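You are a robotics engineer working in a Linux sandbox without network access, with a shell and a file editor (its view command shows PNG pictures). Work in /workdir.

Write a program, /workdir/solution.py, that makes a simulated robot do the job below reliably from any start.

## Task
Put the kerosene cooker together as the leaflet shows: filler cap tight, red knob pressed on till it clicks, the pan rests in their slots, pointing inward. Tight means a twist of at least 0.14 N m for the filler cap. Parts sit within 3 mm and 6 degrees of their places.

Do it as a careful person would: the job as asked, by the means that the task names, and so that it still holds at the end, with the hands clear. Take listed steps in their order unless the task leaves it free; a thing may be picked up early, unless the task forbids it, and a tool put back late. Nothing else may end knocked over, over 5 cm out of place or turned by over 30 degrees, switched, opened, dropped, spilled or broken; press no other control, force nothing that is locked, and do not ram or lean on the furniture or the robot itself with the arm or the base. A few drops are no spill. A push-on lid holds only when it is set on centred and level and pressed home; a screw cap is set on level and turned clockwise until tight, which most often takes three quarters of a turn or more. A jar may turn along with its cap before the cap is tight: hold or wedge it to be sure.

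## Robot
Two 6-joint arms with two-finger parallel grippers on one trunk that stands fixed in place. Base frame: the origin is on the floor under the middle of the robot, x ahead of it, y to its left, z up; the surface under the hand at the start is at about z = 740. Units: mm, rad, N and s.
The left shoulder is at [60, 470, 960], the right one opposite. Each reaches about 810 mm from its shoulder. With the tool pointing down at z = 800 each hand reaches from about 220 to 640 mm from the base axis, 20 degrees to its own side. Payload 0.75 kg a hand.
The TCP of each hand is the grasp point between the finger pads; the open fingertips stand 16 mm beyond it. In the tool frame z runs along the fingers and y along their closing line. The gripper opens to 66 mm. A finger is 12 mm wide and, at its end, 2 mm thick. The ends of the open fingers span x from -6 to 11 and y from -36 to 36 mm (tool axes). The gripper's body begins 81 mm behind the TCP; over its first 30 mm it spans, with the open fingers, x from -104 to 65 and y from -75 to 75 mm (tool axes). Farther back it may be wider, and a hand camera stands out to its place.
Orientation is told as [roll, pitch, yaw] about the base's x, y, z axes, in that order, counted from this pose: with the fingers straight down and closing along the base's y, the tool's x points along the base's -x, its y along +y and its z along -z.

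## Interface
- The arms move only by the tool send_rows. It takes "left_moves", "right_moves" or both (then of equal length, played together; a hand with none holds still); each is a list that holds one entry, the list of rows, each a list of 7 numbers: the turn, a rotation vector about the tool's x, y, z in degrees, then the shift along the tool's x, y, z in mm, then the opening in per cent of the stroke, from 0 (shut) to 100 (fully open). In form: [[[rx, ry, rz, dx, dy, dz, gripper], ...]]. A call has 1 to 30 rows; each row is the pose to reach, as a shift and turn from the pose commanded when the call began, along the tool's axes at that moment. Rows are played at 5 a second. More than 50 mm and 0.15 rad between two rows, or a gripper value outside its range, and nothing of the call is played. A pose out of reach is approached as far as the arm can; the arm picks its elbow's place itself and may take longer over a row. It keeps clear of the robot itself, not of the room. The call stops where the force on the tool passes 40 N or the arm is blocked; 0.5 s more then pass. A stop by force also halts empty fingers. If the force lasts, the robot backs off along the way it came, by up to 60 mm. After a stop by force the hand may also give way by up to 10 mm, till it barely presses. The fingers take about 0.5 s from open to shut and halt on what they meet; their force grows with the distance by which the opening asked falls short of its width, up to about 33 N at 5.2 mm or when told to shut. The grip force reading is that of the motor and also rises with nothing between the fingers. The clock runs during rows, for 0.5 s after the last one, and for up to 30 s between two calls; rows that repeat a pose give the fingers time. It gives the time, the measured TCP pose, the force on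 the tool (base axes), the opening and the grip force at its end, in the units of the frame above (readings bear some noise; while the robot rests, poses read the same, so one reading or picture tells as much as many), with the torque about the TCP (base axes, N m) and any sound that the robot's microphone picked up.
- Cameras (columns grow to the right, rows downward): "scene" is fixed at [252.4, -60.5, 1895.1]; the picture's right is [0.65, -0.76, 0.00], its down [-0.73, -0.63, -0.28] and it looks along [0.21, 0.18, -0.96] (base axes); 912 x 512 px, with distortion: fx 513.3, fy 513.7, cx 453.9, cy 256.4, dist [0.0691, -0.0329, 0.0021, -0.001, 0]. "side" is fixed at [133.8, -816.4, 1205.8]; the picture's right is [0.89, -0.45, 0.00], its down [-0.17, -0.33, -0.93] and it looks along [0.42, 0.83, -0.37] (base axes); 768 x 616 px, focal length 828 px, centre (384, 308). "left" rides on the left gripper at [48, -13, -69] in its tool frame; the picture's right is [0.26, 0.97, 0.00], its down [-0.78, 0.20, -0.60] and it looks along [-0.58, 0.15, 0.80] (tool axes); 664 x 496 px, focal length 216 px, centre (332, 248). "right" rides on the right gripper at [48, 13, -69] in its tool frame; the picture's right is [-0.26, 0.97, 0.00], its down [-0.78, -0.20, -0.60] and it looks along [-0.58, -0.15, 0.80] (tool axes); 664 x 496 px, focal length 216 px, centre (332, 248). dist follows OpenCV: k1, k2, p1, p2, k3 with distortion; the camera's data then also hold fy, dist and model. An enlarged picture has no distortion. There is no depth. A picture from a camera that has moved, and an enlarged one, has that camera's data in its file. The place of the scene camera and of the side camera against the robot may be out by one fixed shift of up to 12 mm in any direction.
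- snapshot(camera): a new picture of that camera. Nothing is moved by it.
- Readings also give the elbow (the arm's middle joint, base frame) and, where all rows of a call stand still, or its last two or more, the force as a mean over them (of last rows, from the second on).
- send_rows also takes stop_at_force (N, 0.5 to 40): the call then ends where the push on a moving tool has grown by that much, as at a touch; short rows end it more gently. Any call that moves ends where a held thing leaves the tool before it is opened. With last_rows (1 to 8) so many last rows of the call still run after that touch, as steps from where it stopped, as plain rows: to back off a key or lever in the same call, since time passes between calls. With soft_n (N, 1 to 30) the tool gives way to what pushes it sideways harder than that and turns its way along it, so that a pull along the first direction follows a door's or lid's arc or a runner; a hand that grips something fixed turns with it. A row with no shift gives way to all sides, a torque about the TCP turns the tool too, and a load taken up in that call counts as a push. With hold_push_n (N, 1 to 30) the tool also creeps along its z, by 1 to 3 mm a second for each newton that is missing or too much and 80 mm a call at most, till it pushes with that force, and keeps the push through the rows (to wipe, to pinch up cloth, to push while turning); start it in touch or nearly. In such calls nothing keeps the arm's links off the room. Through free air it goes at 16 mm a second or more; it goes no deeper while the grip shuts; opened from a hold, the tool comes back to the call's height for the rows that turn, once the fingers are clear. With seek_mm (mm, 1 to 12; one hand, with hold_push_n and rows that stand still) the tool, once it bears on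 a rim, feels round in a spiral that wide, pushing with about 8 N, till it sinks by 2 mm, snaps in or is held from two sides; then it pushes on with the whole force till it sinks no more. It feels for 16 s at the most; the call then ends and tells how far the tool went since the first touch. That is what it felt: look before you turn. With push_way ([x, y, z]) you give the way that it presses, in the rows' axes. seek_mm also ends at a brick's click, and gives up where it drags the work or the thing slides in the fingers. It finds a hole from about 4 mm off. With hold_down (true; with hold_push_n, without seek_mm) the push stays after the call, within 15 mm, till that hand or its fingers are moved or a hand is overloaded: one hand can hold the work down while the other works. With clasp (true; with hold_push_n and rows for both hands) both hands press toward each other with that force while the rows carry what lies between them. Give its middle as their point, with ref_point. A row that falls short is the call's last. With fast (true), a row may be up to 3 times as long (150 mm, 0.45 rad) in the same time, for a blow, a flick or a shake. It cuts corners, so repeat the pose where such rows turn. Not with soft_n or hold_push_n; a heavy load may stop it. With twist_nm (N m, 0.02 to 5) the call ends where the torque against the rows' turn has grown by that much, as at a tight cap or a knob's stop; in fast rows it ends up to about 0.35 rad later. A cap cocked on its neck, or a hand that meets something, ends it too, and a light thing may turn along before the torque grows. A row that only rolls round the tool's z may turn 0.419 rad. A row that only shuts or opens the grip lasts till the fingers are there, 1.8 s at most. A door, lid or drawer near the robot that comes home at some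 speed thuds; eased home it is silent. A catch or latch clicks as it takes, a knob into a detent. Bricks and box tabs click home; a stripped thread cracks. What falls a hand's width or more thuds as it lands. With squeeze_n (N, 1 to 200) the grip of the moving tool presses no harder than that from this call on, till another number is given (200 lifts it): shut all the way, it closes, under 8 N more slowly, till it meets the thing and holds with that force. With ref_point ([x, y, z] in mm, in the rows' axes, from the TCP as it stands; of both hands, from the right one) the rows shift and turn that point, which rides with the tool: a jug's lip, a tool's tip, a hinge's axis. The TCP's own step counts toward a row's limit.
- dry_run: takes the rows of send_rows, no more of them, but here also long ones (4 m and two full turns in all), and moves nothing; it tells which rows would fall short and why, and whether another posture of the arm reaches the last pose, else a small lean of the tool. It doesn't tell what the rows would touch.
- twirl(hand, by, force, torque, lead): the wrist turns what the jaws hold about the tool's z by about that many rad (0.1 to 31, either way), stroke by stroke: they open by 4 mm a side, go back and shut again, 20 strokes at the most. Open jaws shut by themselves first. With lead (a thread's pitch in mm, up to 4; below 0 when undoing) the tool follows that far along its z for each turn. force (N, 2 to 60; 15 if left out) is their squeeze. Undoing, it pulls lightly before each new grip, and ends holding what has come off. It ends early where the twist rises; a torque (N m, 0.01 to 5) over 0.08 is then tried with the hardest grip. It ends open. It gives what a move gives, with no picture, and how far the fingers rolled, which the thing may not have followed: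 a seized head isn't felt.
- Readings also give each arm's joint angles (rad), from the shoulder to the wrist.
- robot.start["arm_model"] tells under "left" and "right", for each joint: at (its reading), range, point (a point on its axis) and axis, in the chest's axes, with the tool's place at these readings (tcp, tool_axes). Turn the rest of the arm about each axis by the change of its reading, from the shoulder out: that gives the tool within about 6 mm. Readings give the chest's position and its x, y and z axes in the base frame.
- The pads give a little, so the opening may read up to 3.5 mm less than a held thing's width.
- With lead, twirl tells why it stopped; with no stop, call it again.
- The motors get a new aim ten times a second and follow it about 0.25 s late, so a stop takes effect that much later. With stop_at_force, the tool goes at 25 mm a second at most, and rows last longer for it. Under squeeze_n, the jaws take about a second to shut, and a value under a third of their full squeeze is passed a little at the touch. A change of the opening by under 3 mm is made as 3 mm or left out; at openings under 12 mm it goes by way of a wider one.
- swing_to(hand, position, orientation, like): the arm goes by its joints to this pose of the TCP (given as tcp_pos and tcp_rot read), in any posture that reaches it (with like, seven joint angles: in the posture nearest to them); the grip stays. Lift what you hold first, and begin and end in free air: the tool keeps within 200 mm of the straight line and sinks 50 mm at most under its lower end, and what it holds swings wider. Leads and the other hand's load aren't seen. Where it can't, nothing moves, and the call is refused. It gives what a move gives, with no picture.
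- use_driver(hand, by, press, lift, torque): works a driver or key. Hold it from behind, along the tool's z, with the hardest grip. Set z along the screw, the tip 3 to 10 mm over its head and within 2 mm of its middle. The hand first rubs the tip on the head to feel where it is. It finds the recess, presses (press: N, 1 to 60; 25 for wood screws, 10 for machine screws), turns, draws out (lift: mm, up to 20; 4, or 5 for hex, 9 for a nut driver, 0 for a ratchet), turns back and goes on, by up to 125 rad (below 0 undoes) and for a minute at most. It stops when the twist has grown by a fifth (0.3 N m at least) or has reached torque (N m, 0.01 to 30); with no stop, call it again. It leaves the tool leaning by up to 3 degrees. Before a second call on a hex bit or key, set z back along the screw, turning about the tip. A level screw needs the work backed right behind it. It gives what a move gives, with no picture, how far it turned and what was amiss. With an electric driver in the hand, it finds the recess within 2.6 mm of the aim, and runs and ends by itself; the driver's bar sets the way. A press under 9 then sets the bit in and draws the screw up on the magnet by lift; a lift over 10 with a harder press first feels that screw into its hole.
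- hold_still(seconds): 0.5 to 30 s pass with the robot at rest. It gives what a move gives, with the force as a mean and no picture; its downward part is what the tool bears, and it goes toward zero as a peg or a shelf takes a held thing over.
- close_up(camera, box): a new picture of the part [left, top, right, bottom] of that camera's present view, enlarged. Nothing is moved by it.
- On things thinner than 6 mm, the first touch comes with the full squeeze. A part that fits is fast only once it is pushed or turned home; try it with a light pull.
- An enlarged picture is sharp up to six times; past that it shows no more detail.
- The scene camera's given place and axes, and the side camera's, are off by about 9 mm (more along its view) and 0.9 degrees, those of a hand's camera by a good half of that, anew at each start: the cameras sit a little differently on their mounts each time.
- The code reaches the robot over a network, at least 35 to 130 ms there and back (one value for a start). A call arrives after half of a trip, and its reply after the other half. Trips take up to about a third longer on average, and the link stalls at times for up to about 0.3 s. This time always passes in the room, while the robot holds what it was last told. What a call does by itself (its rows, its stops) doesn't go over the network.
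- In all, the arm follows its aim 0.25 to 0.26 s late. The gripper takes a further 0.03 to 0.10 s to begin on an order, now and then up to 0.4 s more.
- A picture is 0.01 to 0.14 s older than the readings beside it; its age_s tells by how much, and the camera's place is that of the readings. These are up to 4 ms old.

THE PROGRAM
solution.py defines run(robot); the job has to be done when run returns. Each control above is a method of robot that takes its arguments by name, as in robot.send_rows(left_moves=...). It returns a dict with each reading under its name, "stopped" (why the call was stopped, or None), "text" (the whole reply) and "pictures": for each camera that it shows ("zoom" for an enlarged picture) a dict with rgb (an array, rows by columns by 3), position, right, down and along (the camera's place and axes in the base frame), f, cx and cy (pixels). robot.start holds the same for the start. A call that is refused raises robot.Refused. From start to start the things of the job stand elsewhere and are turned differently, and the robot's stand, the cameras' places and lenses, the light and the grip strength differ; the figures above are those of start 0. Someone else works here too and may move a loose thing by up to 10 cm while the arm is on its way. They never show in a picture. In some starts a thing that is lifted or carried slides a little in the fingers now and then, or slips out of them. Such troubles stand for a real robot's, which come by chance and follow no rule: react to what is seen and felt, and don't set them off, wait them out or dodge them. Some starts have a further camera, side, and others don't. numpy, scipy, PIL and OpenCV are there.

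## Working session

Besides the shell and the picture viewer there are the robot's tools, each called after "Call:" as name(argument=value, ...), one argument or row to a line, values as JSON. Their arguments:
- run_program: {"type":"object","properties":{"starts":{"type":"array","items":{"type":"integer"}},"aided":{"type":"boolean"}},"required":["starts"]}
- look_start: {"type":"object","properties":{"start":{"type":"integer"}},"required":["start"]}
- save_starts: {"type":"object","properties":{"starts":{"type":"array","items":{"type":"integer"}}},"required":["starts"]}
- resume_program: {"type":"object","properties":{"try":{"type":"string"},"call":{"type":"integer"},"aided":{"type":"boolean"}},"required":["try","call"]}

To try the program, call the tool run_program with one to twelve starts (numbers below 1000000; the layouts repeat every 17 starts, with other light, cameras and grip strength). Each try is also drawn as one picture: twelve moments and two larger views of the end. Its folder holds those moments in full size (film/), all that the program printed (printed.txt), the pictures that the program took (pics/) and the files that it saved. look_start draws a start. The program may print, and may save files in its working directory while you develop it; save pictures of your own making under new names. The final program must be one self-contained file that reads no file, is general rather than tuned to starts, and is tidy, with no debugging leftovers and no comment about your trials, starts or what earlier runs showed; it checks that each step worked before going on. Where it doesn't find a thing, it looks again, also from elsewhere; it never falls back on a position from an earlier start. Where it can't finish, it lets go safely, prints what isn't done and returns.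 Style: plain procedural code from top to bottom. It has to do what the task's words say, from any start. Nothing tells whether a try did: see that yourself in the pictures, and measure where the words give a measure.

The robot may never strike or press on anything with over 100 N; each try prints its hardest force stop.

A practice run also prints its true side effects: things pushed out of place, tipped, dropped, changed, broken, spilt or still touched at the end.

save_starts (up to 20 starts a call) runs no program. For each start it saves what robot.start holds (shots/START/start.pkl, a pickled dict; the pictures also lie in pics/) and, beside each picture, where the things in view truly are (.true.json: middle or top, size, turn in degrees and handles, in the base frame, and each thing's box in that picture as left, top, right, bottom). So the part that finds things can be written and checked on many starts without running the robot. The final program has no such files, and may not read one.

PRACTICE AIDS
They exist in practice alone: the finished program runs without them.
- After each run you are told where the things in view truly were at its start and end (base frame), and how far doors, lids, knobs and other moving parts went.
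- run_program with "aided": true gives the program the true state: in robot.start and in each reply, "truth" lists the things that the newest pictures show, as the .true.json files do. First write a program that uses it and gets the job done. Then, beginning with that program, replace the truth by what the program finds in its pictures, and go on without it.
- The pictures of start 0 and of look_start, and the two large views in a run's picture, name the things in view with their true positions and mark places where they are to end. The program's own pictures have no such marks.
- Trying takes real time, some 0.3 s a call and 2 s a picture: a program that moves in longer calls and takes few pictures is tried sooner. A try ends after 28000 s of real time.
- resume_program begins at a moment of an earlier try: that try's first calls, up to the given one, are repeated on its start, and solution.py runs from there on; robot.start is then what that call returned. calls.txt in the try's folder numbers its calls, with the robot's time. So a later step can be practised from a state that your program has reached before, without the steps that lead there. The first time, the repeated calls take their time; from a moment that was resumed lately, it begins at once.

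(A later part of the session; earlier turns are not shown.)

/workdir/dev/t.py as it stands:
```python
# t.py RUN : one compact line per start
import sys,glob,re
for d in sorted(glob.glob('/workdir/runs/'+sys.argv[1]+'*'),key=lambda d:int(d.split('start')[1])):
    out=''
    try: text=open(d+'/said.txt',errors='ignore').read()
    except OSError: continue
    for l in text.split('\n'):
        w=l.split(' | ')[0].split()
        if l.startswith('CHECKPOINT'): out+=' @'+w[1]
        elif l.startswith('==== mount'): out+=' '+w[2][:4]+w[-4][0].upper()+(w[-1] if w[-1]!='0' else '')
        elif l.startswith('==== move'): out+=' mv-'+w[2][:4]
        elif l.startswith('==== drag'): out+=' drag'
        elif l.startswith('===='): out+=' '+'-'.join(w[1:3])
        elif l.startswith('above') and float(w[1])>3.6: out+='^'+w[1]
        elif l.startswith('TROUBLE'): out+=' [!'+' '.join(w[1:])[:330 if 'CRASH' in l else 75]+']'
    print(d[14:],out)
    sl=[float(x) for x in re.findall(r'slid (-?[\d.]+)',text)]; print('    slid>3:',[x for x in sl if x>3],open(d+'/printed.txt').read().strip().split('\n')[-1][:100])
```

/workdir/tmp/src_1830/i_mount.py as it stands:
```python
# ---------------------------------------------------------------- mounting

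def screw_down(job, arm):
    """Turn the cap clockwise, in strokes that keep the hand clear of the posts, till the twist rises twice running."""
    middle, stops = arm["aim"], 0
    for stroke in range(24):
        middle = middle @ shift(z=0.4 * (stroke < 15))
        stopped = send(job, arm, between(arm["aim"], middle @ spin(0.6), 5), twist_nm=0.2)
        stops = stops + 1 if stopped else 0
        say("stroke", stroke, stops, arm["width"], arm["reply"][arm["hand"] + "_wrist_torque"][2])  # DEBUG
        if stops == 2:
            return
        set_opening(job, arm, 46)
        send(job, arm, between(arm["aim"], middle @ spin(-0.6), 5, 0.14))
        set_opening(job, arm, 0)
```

```bash
cd /workdir; python3 dev/t.py 042; wc -l src/*.py
```

```text
042_start108  @0 @33 drag @53 capR @192 knobR16 @247 narrR48 @296 spreR8 @334 wideR @379 drumR @429 drag @452 mv-rest [!473 the left arm stopped: stopped in row 5 (left hand): the held thing left] @473 @495 mv-rest drag @568 ringL @618 mv-rest @650 mv-rest @679 mv-rest @724 restL @767 restL24 @821 @827 @827 mv-rest @857 mv-rest @891 mv-rest @919 mv-rest @951 mv-rest @984 mv-rest @1020 mv-rest @1055 mv-rest @1091 mv-rest @1125 mv-rest @1158 mv-rest @1194 mv-rest @1226 mv-rest @1262 mv-rest @1296 mv-rest @1328 mv-rest @1362 mv-rest @1393 mv-rest @1428 mv-rest @1463 mv-rest @1501 mv-rest @1537 mv-rest @1573 mv-rest @1606 mv-rest @1639 mv-rest @1674 mv-rest @1707 mv-rest @1745 mv-rest @1778 mv-rest @1813 mv-rest
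    slid>3: [] Not done: rest 3
042_start109  @0 @28 capR @152 knobR @202 narrR48 @245 spreR16 @284 wideR24 @340 drumR24 @395 mv-rest mv-rest drag @504 ringL @555 restL @602 restL @651 restL16 [!665 the left arm stopped: stopped in row 4 (left hand): the held thing left] @665 @686 mv-rest @724 mv-rest @758 mv-rest @801 restL16
    slid>3: [3.8] Setback with the rest 3: the left arm stopped: stopped in row 4 (left hand): the held thing left the
042_start110  @0 @25 drag @52 capR @206 knobR @258 narrR @305 spreR @345 wideR32 @400 drumR @455 drag @493 mv-rest drag @563 ringL @616 restL @662 restL @705 restL24
    slid>3: [] 
042_start111  @0 @26 mv-rest drag @104 @104 drag @125 capR @252 knobR [!258 the knob is not where it was] @258 @269 knobR @327 narrR8 [!340 the right arm stopped: stopped in row 5 (right hand): the held thing le] @340 @352 narrR8 @407 spreR8 @442 wideR8 @487 drumR @549 drag @573 ringL @607 restL @653 restR @704 restL16
    slid>3: [] Setback with the narrow sleeve: the right arm stopped: stopped in row 5 (right hand): the held thing
042_start112  @0 @25 mv-narr drag @95 capR @222 knobR @280 narrR @321 spreR @352 wideR24 @398 drumR @450 mv-rest drag @538 ringL @580 restL @629 restL @672 restL8
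    slid>3: [] 
042_start113  @0 @30 drag @47 capR @180 knobR @227 narrR8 @274 spreR16 @314 wideR16 @354 drumR24 @413 drag @436 drag @468 ringL @514 restL16 @556 restL @599 @608 mv-rest @640 restR16
    slid>3: [] 
042_start114  @0 @32 mv-rest drag @100 capR [!215 the cap left the fingers] @215 @228 capR @250 knobR16 @318 knobR @368 narrR8 @418 spreR8 @447 wideR16 @489 drumR @537 drag @566 ringL @605 restL @641 restL @688 restL24 [!711 the rest 3 slides in the fingers] @711 mv-rest @764 restL24
    slid>3: [7.1] Setback with the rest 3: the rest 3 slides in the fingers.
042_start115  @0 @32 mv-narr mv-wide drag @141 drag @163 drag @187 @187 mv-cap mv-knob mv-wide drag @307 capR @435 knobR @487 narrR @529 spreR24 @570 wideR @618 drumR24 [!631 the drum slides in the fingers] @631 mv-drum @682 drumR @742 drag @766 drag @811 ringL @874 restL @923 restL @970 mv-rest @1009 restL16
    slid>3: [15.4] Setback with the drum: the drum slides in the fingers.
042_start116  @0 @23 drag @66 capR @197 knobR40 @257 narrR [!270 the narrow sleeve slides in the fingers] @270 mv-narr @309 narrR @369 spreR @402 wideR8 @465 drumR @528 drag @558 ringL @596 restL @641 restL24 @701 mv-rest @739 restL16
    slid>3: [3.8, 3.9, 4.8, 3.1] Setback with the narrow sleeve: the narrow sleeve slides in the fingers.
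042_start117  @0 @36 capR @172 knobR16 @235 narrR16 @277 spreR16 @325 wideR32 @385 drumR24 @439 mv-rest mv-rest drag @544 ringL @585 restL [!607 the left arm stopped: stopped in row 4 (left hand): the held thing left] @607 @622 mv-rest @655 mv-rest [!671 the left hand meets something on its way down] @671 @685 mv-rest @727 mv-rest @768 restL @811 restL @853 restL16
    slid>3: [] Setback with the rest 1: the left hand meets something on its way down.
042_start118  @0 @35 mv-cap drag @86 mv-rest drag @171 drag @196 capR [!326 the cap left the fingers] @326 @337 capR @355 knobR^7.4^6.8 @454 narrR16 @504 spreR8 @540 wideR16 @587 drumR @635 drag @665 @665 drag @691 mv-rest drag @758 ringL @804 restL^5.8^5.2 @892 restL @933 restL @988 restL24
    slid>3: [] Setback with the cap: the cap left the fingers.
042_start119  @0 @22 mv-rest drag [!64 the tank is not where it was] @64 @74 drag @98 mv-wide drag @167 mv-knob drag @246 capR @386 knobR8 @440 narrR @483 spreR40 @523 wideR @568 drumR32 @626 mv-rest drag @712 ringL @753 restL @796 restL @835 restL
    slid>3: [] Setback with the cap: the tank is not where it was.
   89 src/a_head.py
  134 src/b_shapes.py
  261 src/c_vision.py
  201 src/d_arm.py
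  238 src/e_map.py
  116 src/f_look.py
  436 src/g_plan.py
  117 src/h_work.py
  257 src/i_mount.py
 1849 total
```

```bash
cd /workdir; cat src/i_mount.py
```

```text
# ---------------------------------------------------------------- mounting
# For some kinds: the height above the seat to which the hand takes the part, and how much higher it may be let go.

LAST_WAY = {"cap": (4.5, 3.6), "knob": (3, 3.6), "ring": (0, 7), "rest": (0, 5.2)}
ASIDE = ((0, 0), (1.8, 0), (-1.6, 0), (0, 1.5), (0, -1.5))


def insert(job, arm, bearer, seat):
    """Carry the held part to its seat and let it down; where it is held up on a rim, try again a little aside."""
    thing = arm["holds"]
    entries, (stop, drop) = ENTRIES[thing["kind"]], LAST_WAY.get(thing["kind"], (-1, 3.6))
    travel(job, arm, goal_of(arm, bearer, seat, entries[0] + 40), watchful=True)
    look(job, arm, bearer)
    for height in entries[:-1]:
        align(job, arm, bearer, seat, height + 10, 2)
    for back, side in ASIDE:
        aim = shift(*(inv(bearer["pose"]) @ tool_pose(arm))[:2, :2] @ (back + 0.9 * (thing["kind"] == "knob"), side)) @ seat
        align(job, arm, bearer, aim, entries[-1] + 9, 1.6)
        creep(job, arm, goal_of(arm, bearer, aim, stop), working_point(arm), 1.2)
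        look(job, arm, bearer)
        above = -miss_of(arm, goal_of(arm, bearer, aim, stop), working_point(arm))[0][2]
        say("\nabove %.1f" % above, tr(job["robot"], thing["kind"].split()[0]) * int(above > 3.6))  # DEBUG
        if above < drop:
            return
    raise Trouble(f"the {thing['name']} does not go down")


def screw_down(job, arm, cap, offset):
    """Turn the cap clockwise, in strokes that keep the hand clear of the posts, till the twist rises twice running."""
    middle, stops = arm["aim"], 0
    back, forth = np.clip((-0.6, 0.6), *[0.98 * bound[5] - arm["joints"][5] for bound in BOUNDS])
    for stroke in range(32):
        stopped = send(job, arm, between(arm["aim"], middle @ spin(forth), 5), twist_nm=0.2)
        stops = stops + 1 if "torque" in str(stopped) else 0
        say("stroke", stroke, stops, arm["width"])  # DEBUG
        if not holds_firmly(arm, cap):
            raise Trouble("the cap left the fingers")
        if stops == 2:
            return True
        set_opening(job, arm, HOLDS["cap"][2])
        send(job, arm, between(arm["aim"], middle @ spin(back), 5, 0.14))
        put(job, cap, shift(z=-np.clip(cap["seat"][2, 3] - SEATS["cap"][2, 3], 0, (forth - back) / np.pi)) @ cap["pose"])
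        if stroke % 2:
            align(job, arm, job["things"]["tank"], offset @ spin(back), 1, 2)
            drive(job, arm, [arm["joints"]])
            middle = arm["aim"] @ spin(-back)
        set_opening(job, arm, 0)
    return False


def press_home(job, arm, knob):
    """Press on the knob with the shut fingertips, harder and harder, till it clicks."""
    tip, sag = (2.5, 0, 16), arm["sag"]
    pose = shift(*moved(knob["pose"], (0, 0, 22))) @ frame(tool_pose(arm)[:3, :3]) @ inv(shift(*tip))
    set_opening(job, arm, 0)
    settle(job, arm, shift(z=12) @ pose, 1.5, tip)
    creep(job, arm, shift(z=3) @ pose, tip, 1.5)
    for force in range(8, 31, 2):
        if "snap" in job["heard"] or norm(miss_of(arm, pose, tip)[0] * (1, 1, 0.8)) > 6.5:
            break
        press(job, arm, pose, tip, force)
        say("press", arm["push"], miss_of(arm, pose, tip)[0])  # DEBUG
    arm["sag"] = sag
    glide(job, arm, lifted(arm, tool_pose(arm), 20), 8)
    set_opening(job, arm, 66)
    return "snap" in job["heard"]


def check_seat(job, arm, thing, leeway):
    """Look at a part that was put on; gives whether it sits as it should, and its step from there, or None if it is not seen."""
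    picture = look(job, arm, bearer_of(job, thing), doubtful=with_mounted(job, thing))
    pose = measure(job, arm, picture, thing)
    if pose is None or pose[2, 3] < thing["pose"][2, 3] - 8:
        return False, None
    off = step_of(inv(thing["pose"]) @ pose)
    say("\nSEATED", thing["name"], leeway, off * (57, 57, 57, 1, 1, 1))  # DEBUG
    size = FOOTPRINTS[thing["kind"]]
    limits = leeway * np.array([min(2.3 / size, 0.08), 0.09, 3, 2.3 + size / 70])
    return ((norm(off[:2]), abs(off[2]), norm(off[3:5]), off[5]) < limits).all(), off


def note_seat(job, thing, right, off):
    """Enter such a finding in the map; tells whether the part sits right."""
    if off is None:
        for lost in with_mounted(job, thing):
            lost["seat"], lost["pose"], lost["done"] = None, None, False
    else:
        put(job, thing, thing["pose"] @ pose_of(off * ((0, 0, 1, 1, 1, 0) if right else 1)))
    return right


def seat_at(job, thing, pose):
    thing["kind"], thing["pose"], thing["seat"] = thing["upright"], pose, inv(job["things"]["tank"]["pose"]) @ pose


def still_sits(job, thing):
    """Go and look at a part on the cooker; a bad finding is dropped if two further views both speak against it."""
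    arm, findings = nearest_arm(job, job["things"]["tank"]["pose"][:3, 3]), []
    park_arms(job, but=arm)
    for turn in (0, -0.75, 0.75):
        travel(job, arm, viewpoint(job, arm, thing, turn), 66)
        findings.append(check_seat(job, arm, thing, 1.5))
        if findings[-1][0] == (turn == 0):
            return note_seat(job, thing, *findings[0])
    return note_seat(job, thing, *findings[-1])


def review(job):
    """Check that the parts that sit loosely on the cooker have stayed in place, but for those that later ones enclose."""
    things = job["things"]
    for name in PARTS[6 if things["ring"]["done"] else 3 if things["spreader"]["done"] else 2:]:
        things[name]["done"] = things[name]["done"] and still_sits(job, things[name])


def mount(job, thing, plan):
    """Pick a part up, put it on, make it fast and check it; a cap that is on its neck already is only tightened."""
    bearer, arm, kind, job["heard"] = bearer_of(job, thing), plan["arm"], thing["kind"], ""
    say("\n==== mount", thing["name"], arm["hand"], "%.1f" % plan["cost"], "tilt %.0f" % np.degrees(np.arccos(min(1, -plan["grip"][2, 2]))))  # DEBUG
    if kind == "cap" and thing["seat"] is not None:
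        seat = inv(bearer["pose"]) @ plan["goal"]
        take(job, arm, thing, inv(thing["pose"]) @ plan["goal"] @ plan["grip"])
    else:
        pick_up(job, thing, plan)
        plan = plan_move(job, thing, seats_for(job, thing), ENTRIES[kind][0])
        if not np.isfinite(plan["cost"]):
            raise Trouble(f"the {thing['name']} sits awry in the fingers")
        seat = inv(bearer["pose"]) @ plan["goal"]
        insert(job, arm, bearer, seat)
        thing["grip"] = arm["holds"] = None
        seat_at(job, thing, shift(z=6 * (kind == "cap")) @ bearer["pose"] @ seat)
    fast = kind != "cap" or screw_down(job, arm, thing, seat @ grip_at("cap", 0, 0, 0))
    release(job, arm, HOLDS[kind][2], kind)
    if kind == "knob":
        fast = press_home(job, arm, thing)
    seat_at(job, thing, bearer["pose"] @ seat)
    thing["done"] = fast
    thing["done"] &= note_seat(job, thing, *check_seat(job, arm, thing, 1))


# ---------------------------------------------------------------- the job

def to_do(job):
    return [job["things"][name] for name in PARTS if not job["things"][name]["done"]]


def make_room(job, thing, seat):
    """Take a part nearer to the arm that serves its seat; if it is hemmed in, take a neighbour away."""
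    place = thing["pose"][:3, 3]
    neighbours = [other for other in standing(job, but=[thing, job["things"]["tank"]])
                  if other["seat"] is None and norm(other["pose"][:3, 3] - place) < 130 + FOOTPRINTS[other["kind"]]]
    for other in [thing] + sorted(neighbours, key=lambda other: norm(other["pose"][:3, 3] - place) - FOOTPRINTS[other["kind"]]):
        inspect(job, other)
        plan = plan_aside(job, other, nearest_arm(job, seat[:3, 3])["shoulder"], 430, [(*place[:2], 110, 0)] * (other is not thing))
        if np.isfinite(plan["cost"]):
            return move_part(job, other, plan)
    raise Trouble(f"the {thing['name']} cannot be reached")


def advance(job, thing):
    """Do the next thing that this part needs: uncover its seat, bring the tank within reach, right it, hand it over, or mount it."""
    things, number = job["things"], PARTS.index(thing["name"])
    for later in [things[name] for name in PARTS[:number:-1] if things[name]["seat"] is not None and thing["upright"] != "rest"]:
        later["done"] = False
        move_part(job, later, plan_aside(job, later, nearest_arm(job, later["pose"][:3, 3])["shoulder"], 430))
    if things["ring"]["seat"] is None:
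        drag = plan_drag(job, [things[name] for name in PARTS[number:6 if number < 6 else None]], job["caution"])
        if drag:
            return drag_tank(job, drag)
    goals = seats_for(job, thing)
    if thing["kind"] == "ring" and job["caution"] < 3 and not slots_in_reach(job, goals[0]):
        job["caution"] += 1
        return None
    inspect(job, thing)
    if thing["kind"] in FALLEN:
        plan = plan_hand_over(job, thing, goals, FALLEN[thing["kind"]][0])
    else:
        plan = plan_move(job, thing, goals, ENTRIES[thing["kind"]][0])
        if np.isfinite(plan["cost"]):
            job["caution"] = job["drags"] = 0
            return mount(job, thing, plan)
    if not np.isfinite(plan["cost"]):
        plan = plan_hand_over(job, thing, goals, thing["kind"])
    if np.isfinite(plan["cost"]):
        return move_part(job, thing, plan)
    job["caution"] = min(job["caution"] + 1, 3)
    return make_room(job, thing, goals[0]) if job["caution"] == 3 else None


def free_hands(job):
    """Stand on the table what the hands still hold, and open them."""
    for arm in job["arms"].values():
        thing, arm["sag"] = arm["holds"], np.zeros(6)
        if thing and holds_firmly(arm, thing):
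            move_part(job, thing, plan_aside(job, thing, (tool_pose(arm) @ thing["grip"])[:3, 3], 0))
        elif thing:
            thing["pose"] = thing["grip"] = arm["holds"] = None
        if arm["opening"] == 0:
            set_opening(job, arm, arm["width"] + 16)


def take_stock(job, thing):
    """Free the hands and find everything anew.

    If this part is not seen on the table, it may have fallen onto its seat; failing that, follow up even a faint likeness.
    """
    free_hands(job)
    survey(job)
    search_from_above(job)
    if job["things"]["tank"]["pose"] is None:
        raise Trouble("the tank is not to be found")
    review(job)
    if thing["pose"] is None and thing is to_do(job)[0]:
        for seat in seats_for(job, thing)[:3 if thing["upright"] == "rest" else 1]:
            seat_at(job, thing, shift(z=6 * (thing["upright"] == "cap")) @ seat)
            thing["done"] = still_sits(job, thing) and thing["kind"] not in ("cap", "knob")
            if thing["pose"] is not None:
                return
        park_arms(job)
        suspect(thing)
        find_parts(job, enlarged_picture(job, "scene", job["scene"]), thing["may be"], 0.02)
        thing["patience"] -= 3 if thing["pose"] is not None else 8
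        if thing["pose"] is None:
            raise Trouble(f"the {thing['name']} is not to be found")


def run(robot):
    robot = Logged(robot)  # DEBUG
    job = {"robot": robot, "scene": None, "heard": "", "caution": 0, "drags": 0, "false finds": [],
           "arms": {hand: new_arm(robot.start, hand) for hand in HANDS}, "things": {name: new_thing(name) for name in ("tank",) + PARTS}}
    unsure = True
    if RESUME: job = resumed(robot, *RESUME)  # DEBUG
    while to_do(job) and to_do(job)[0]["patience"] > 0:
        thing = to_do(job)[0]
        thing["patience"] -= 1
        checkpoint(job); robot.save()  # DEBUG
        try:
            if unsure or thing["pose"] is None:
                take_stock(job, thing)
            else:
                advance(job, thing)
            unsure = False
            if thing["done"] and (thing["kind"] == "drum" or not to_do(job)):
                review(job)
        except (Trouble, robot.Refused) as trouble:
            print(f"Setback with the {thing['name']}: {trouble}.")
            say("\nTROUBLE", robot.n, trouble)  # DEBUG
            unsure = True
            suspect(thing)
            if debug_stop(job): return  # DEBUG
    for finish in (free_hands, park_arms):
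        try:
            finish(job)
        except (Trouble, robot.Refused) as trouble:
            print(f"Setback at the end: {trouble}.")
    robot.save()  # DEBUG
    if to_do(job):
        print("Not done:", ", ".join(thing["name"] for thing in to_do(job)))
```

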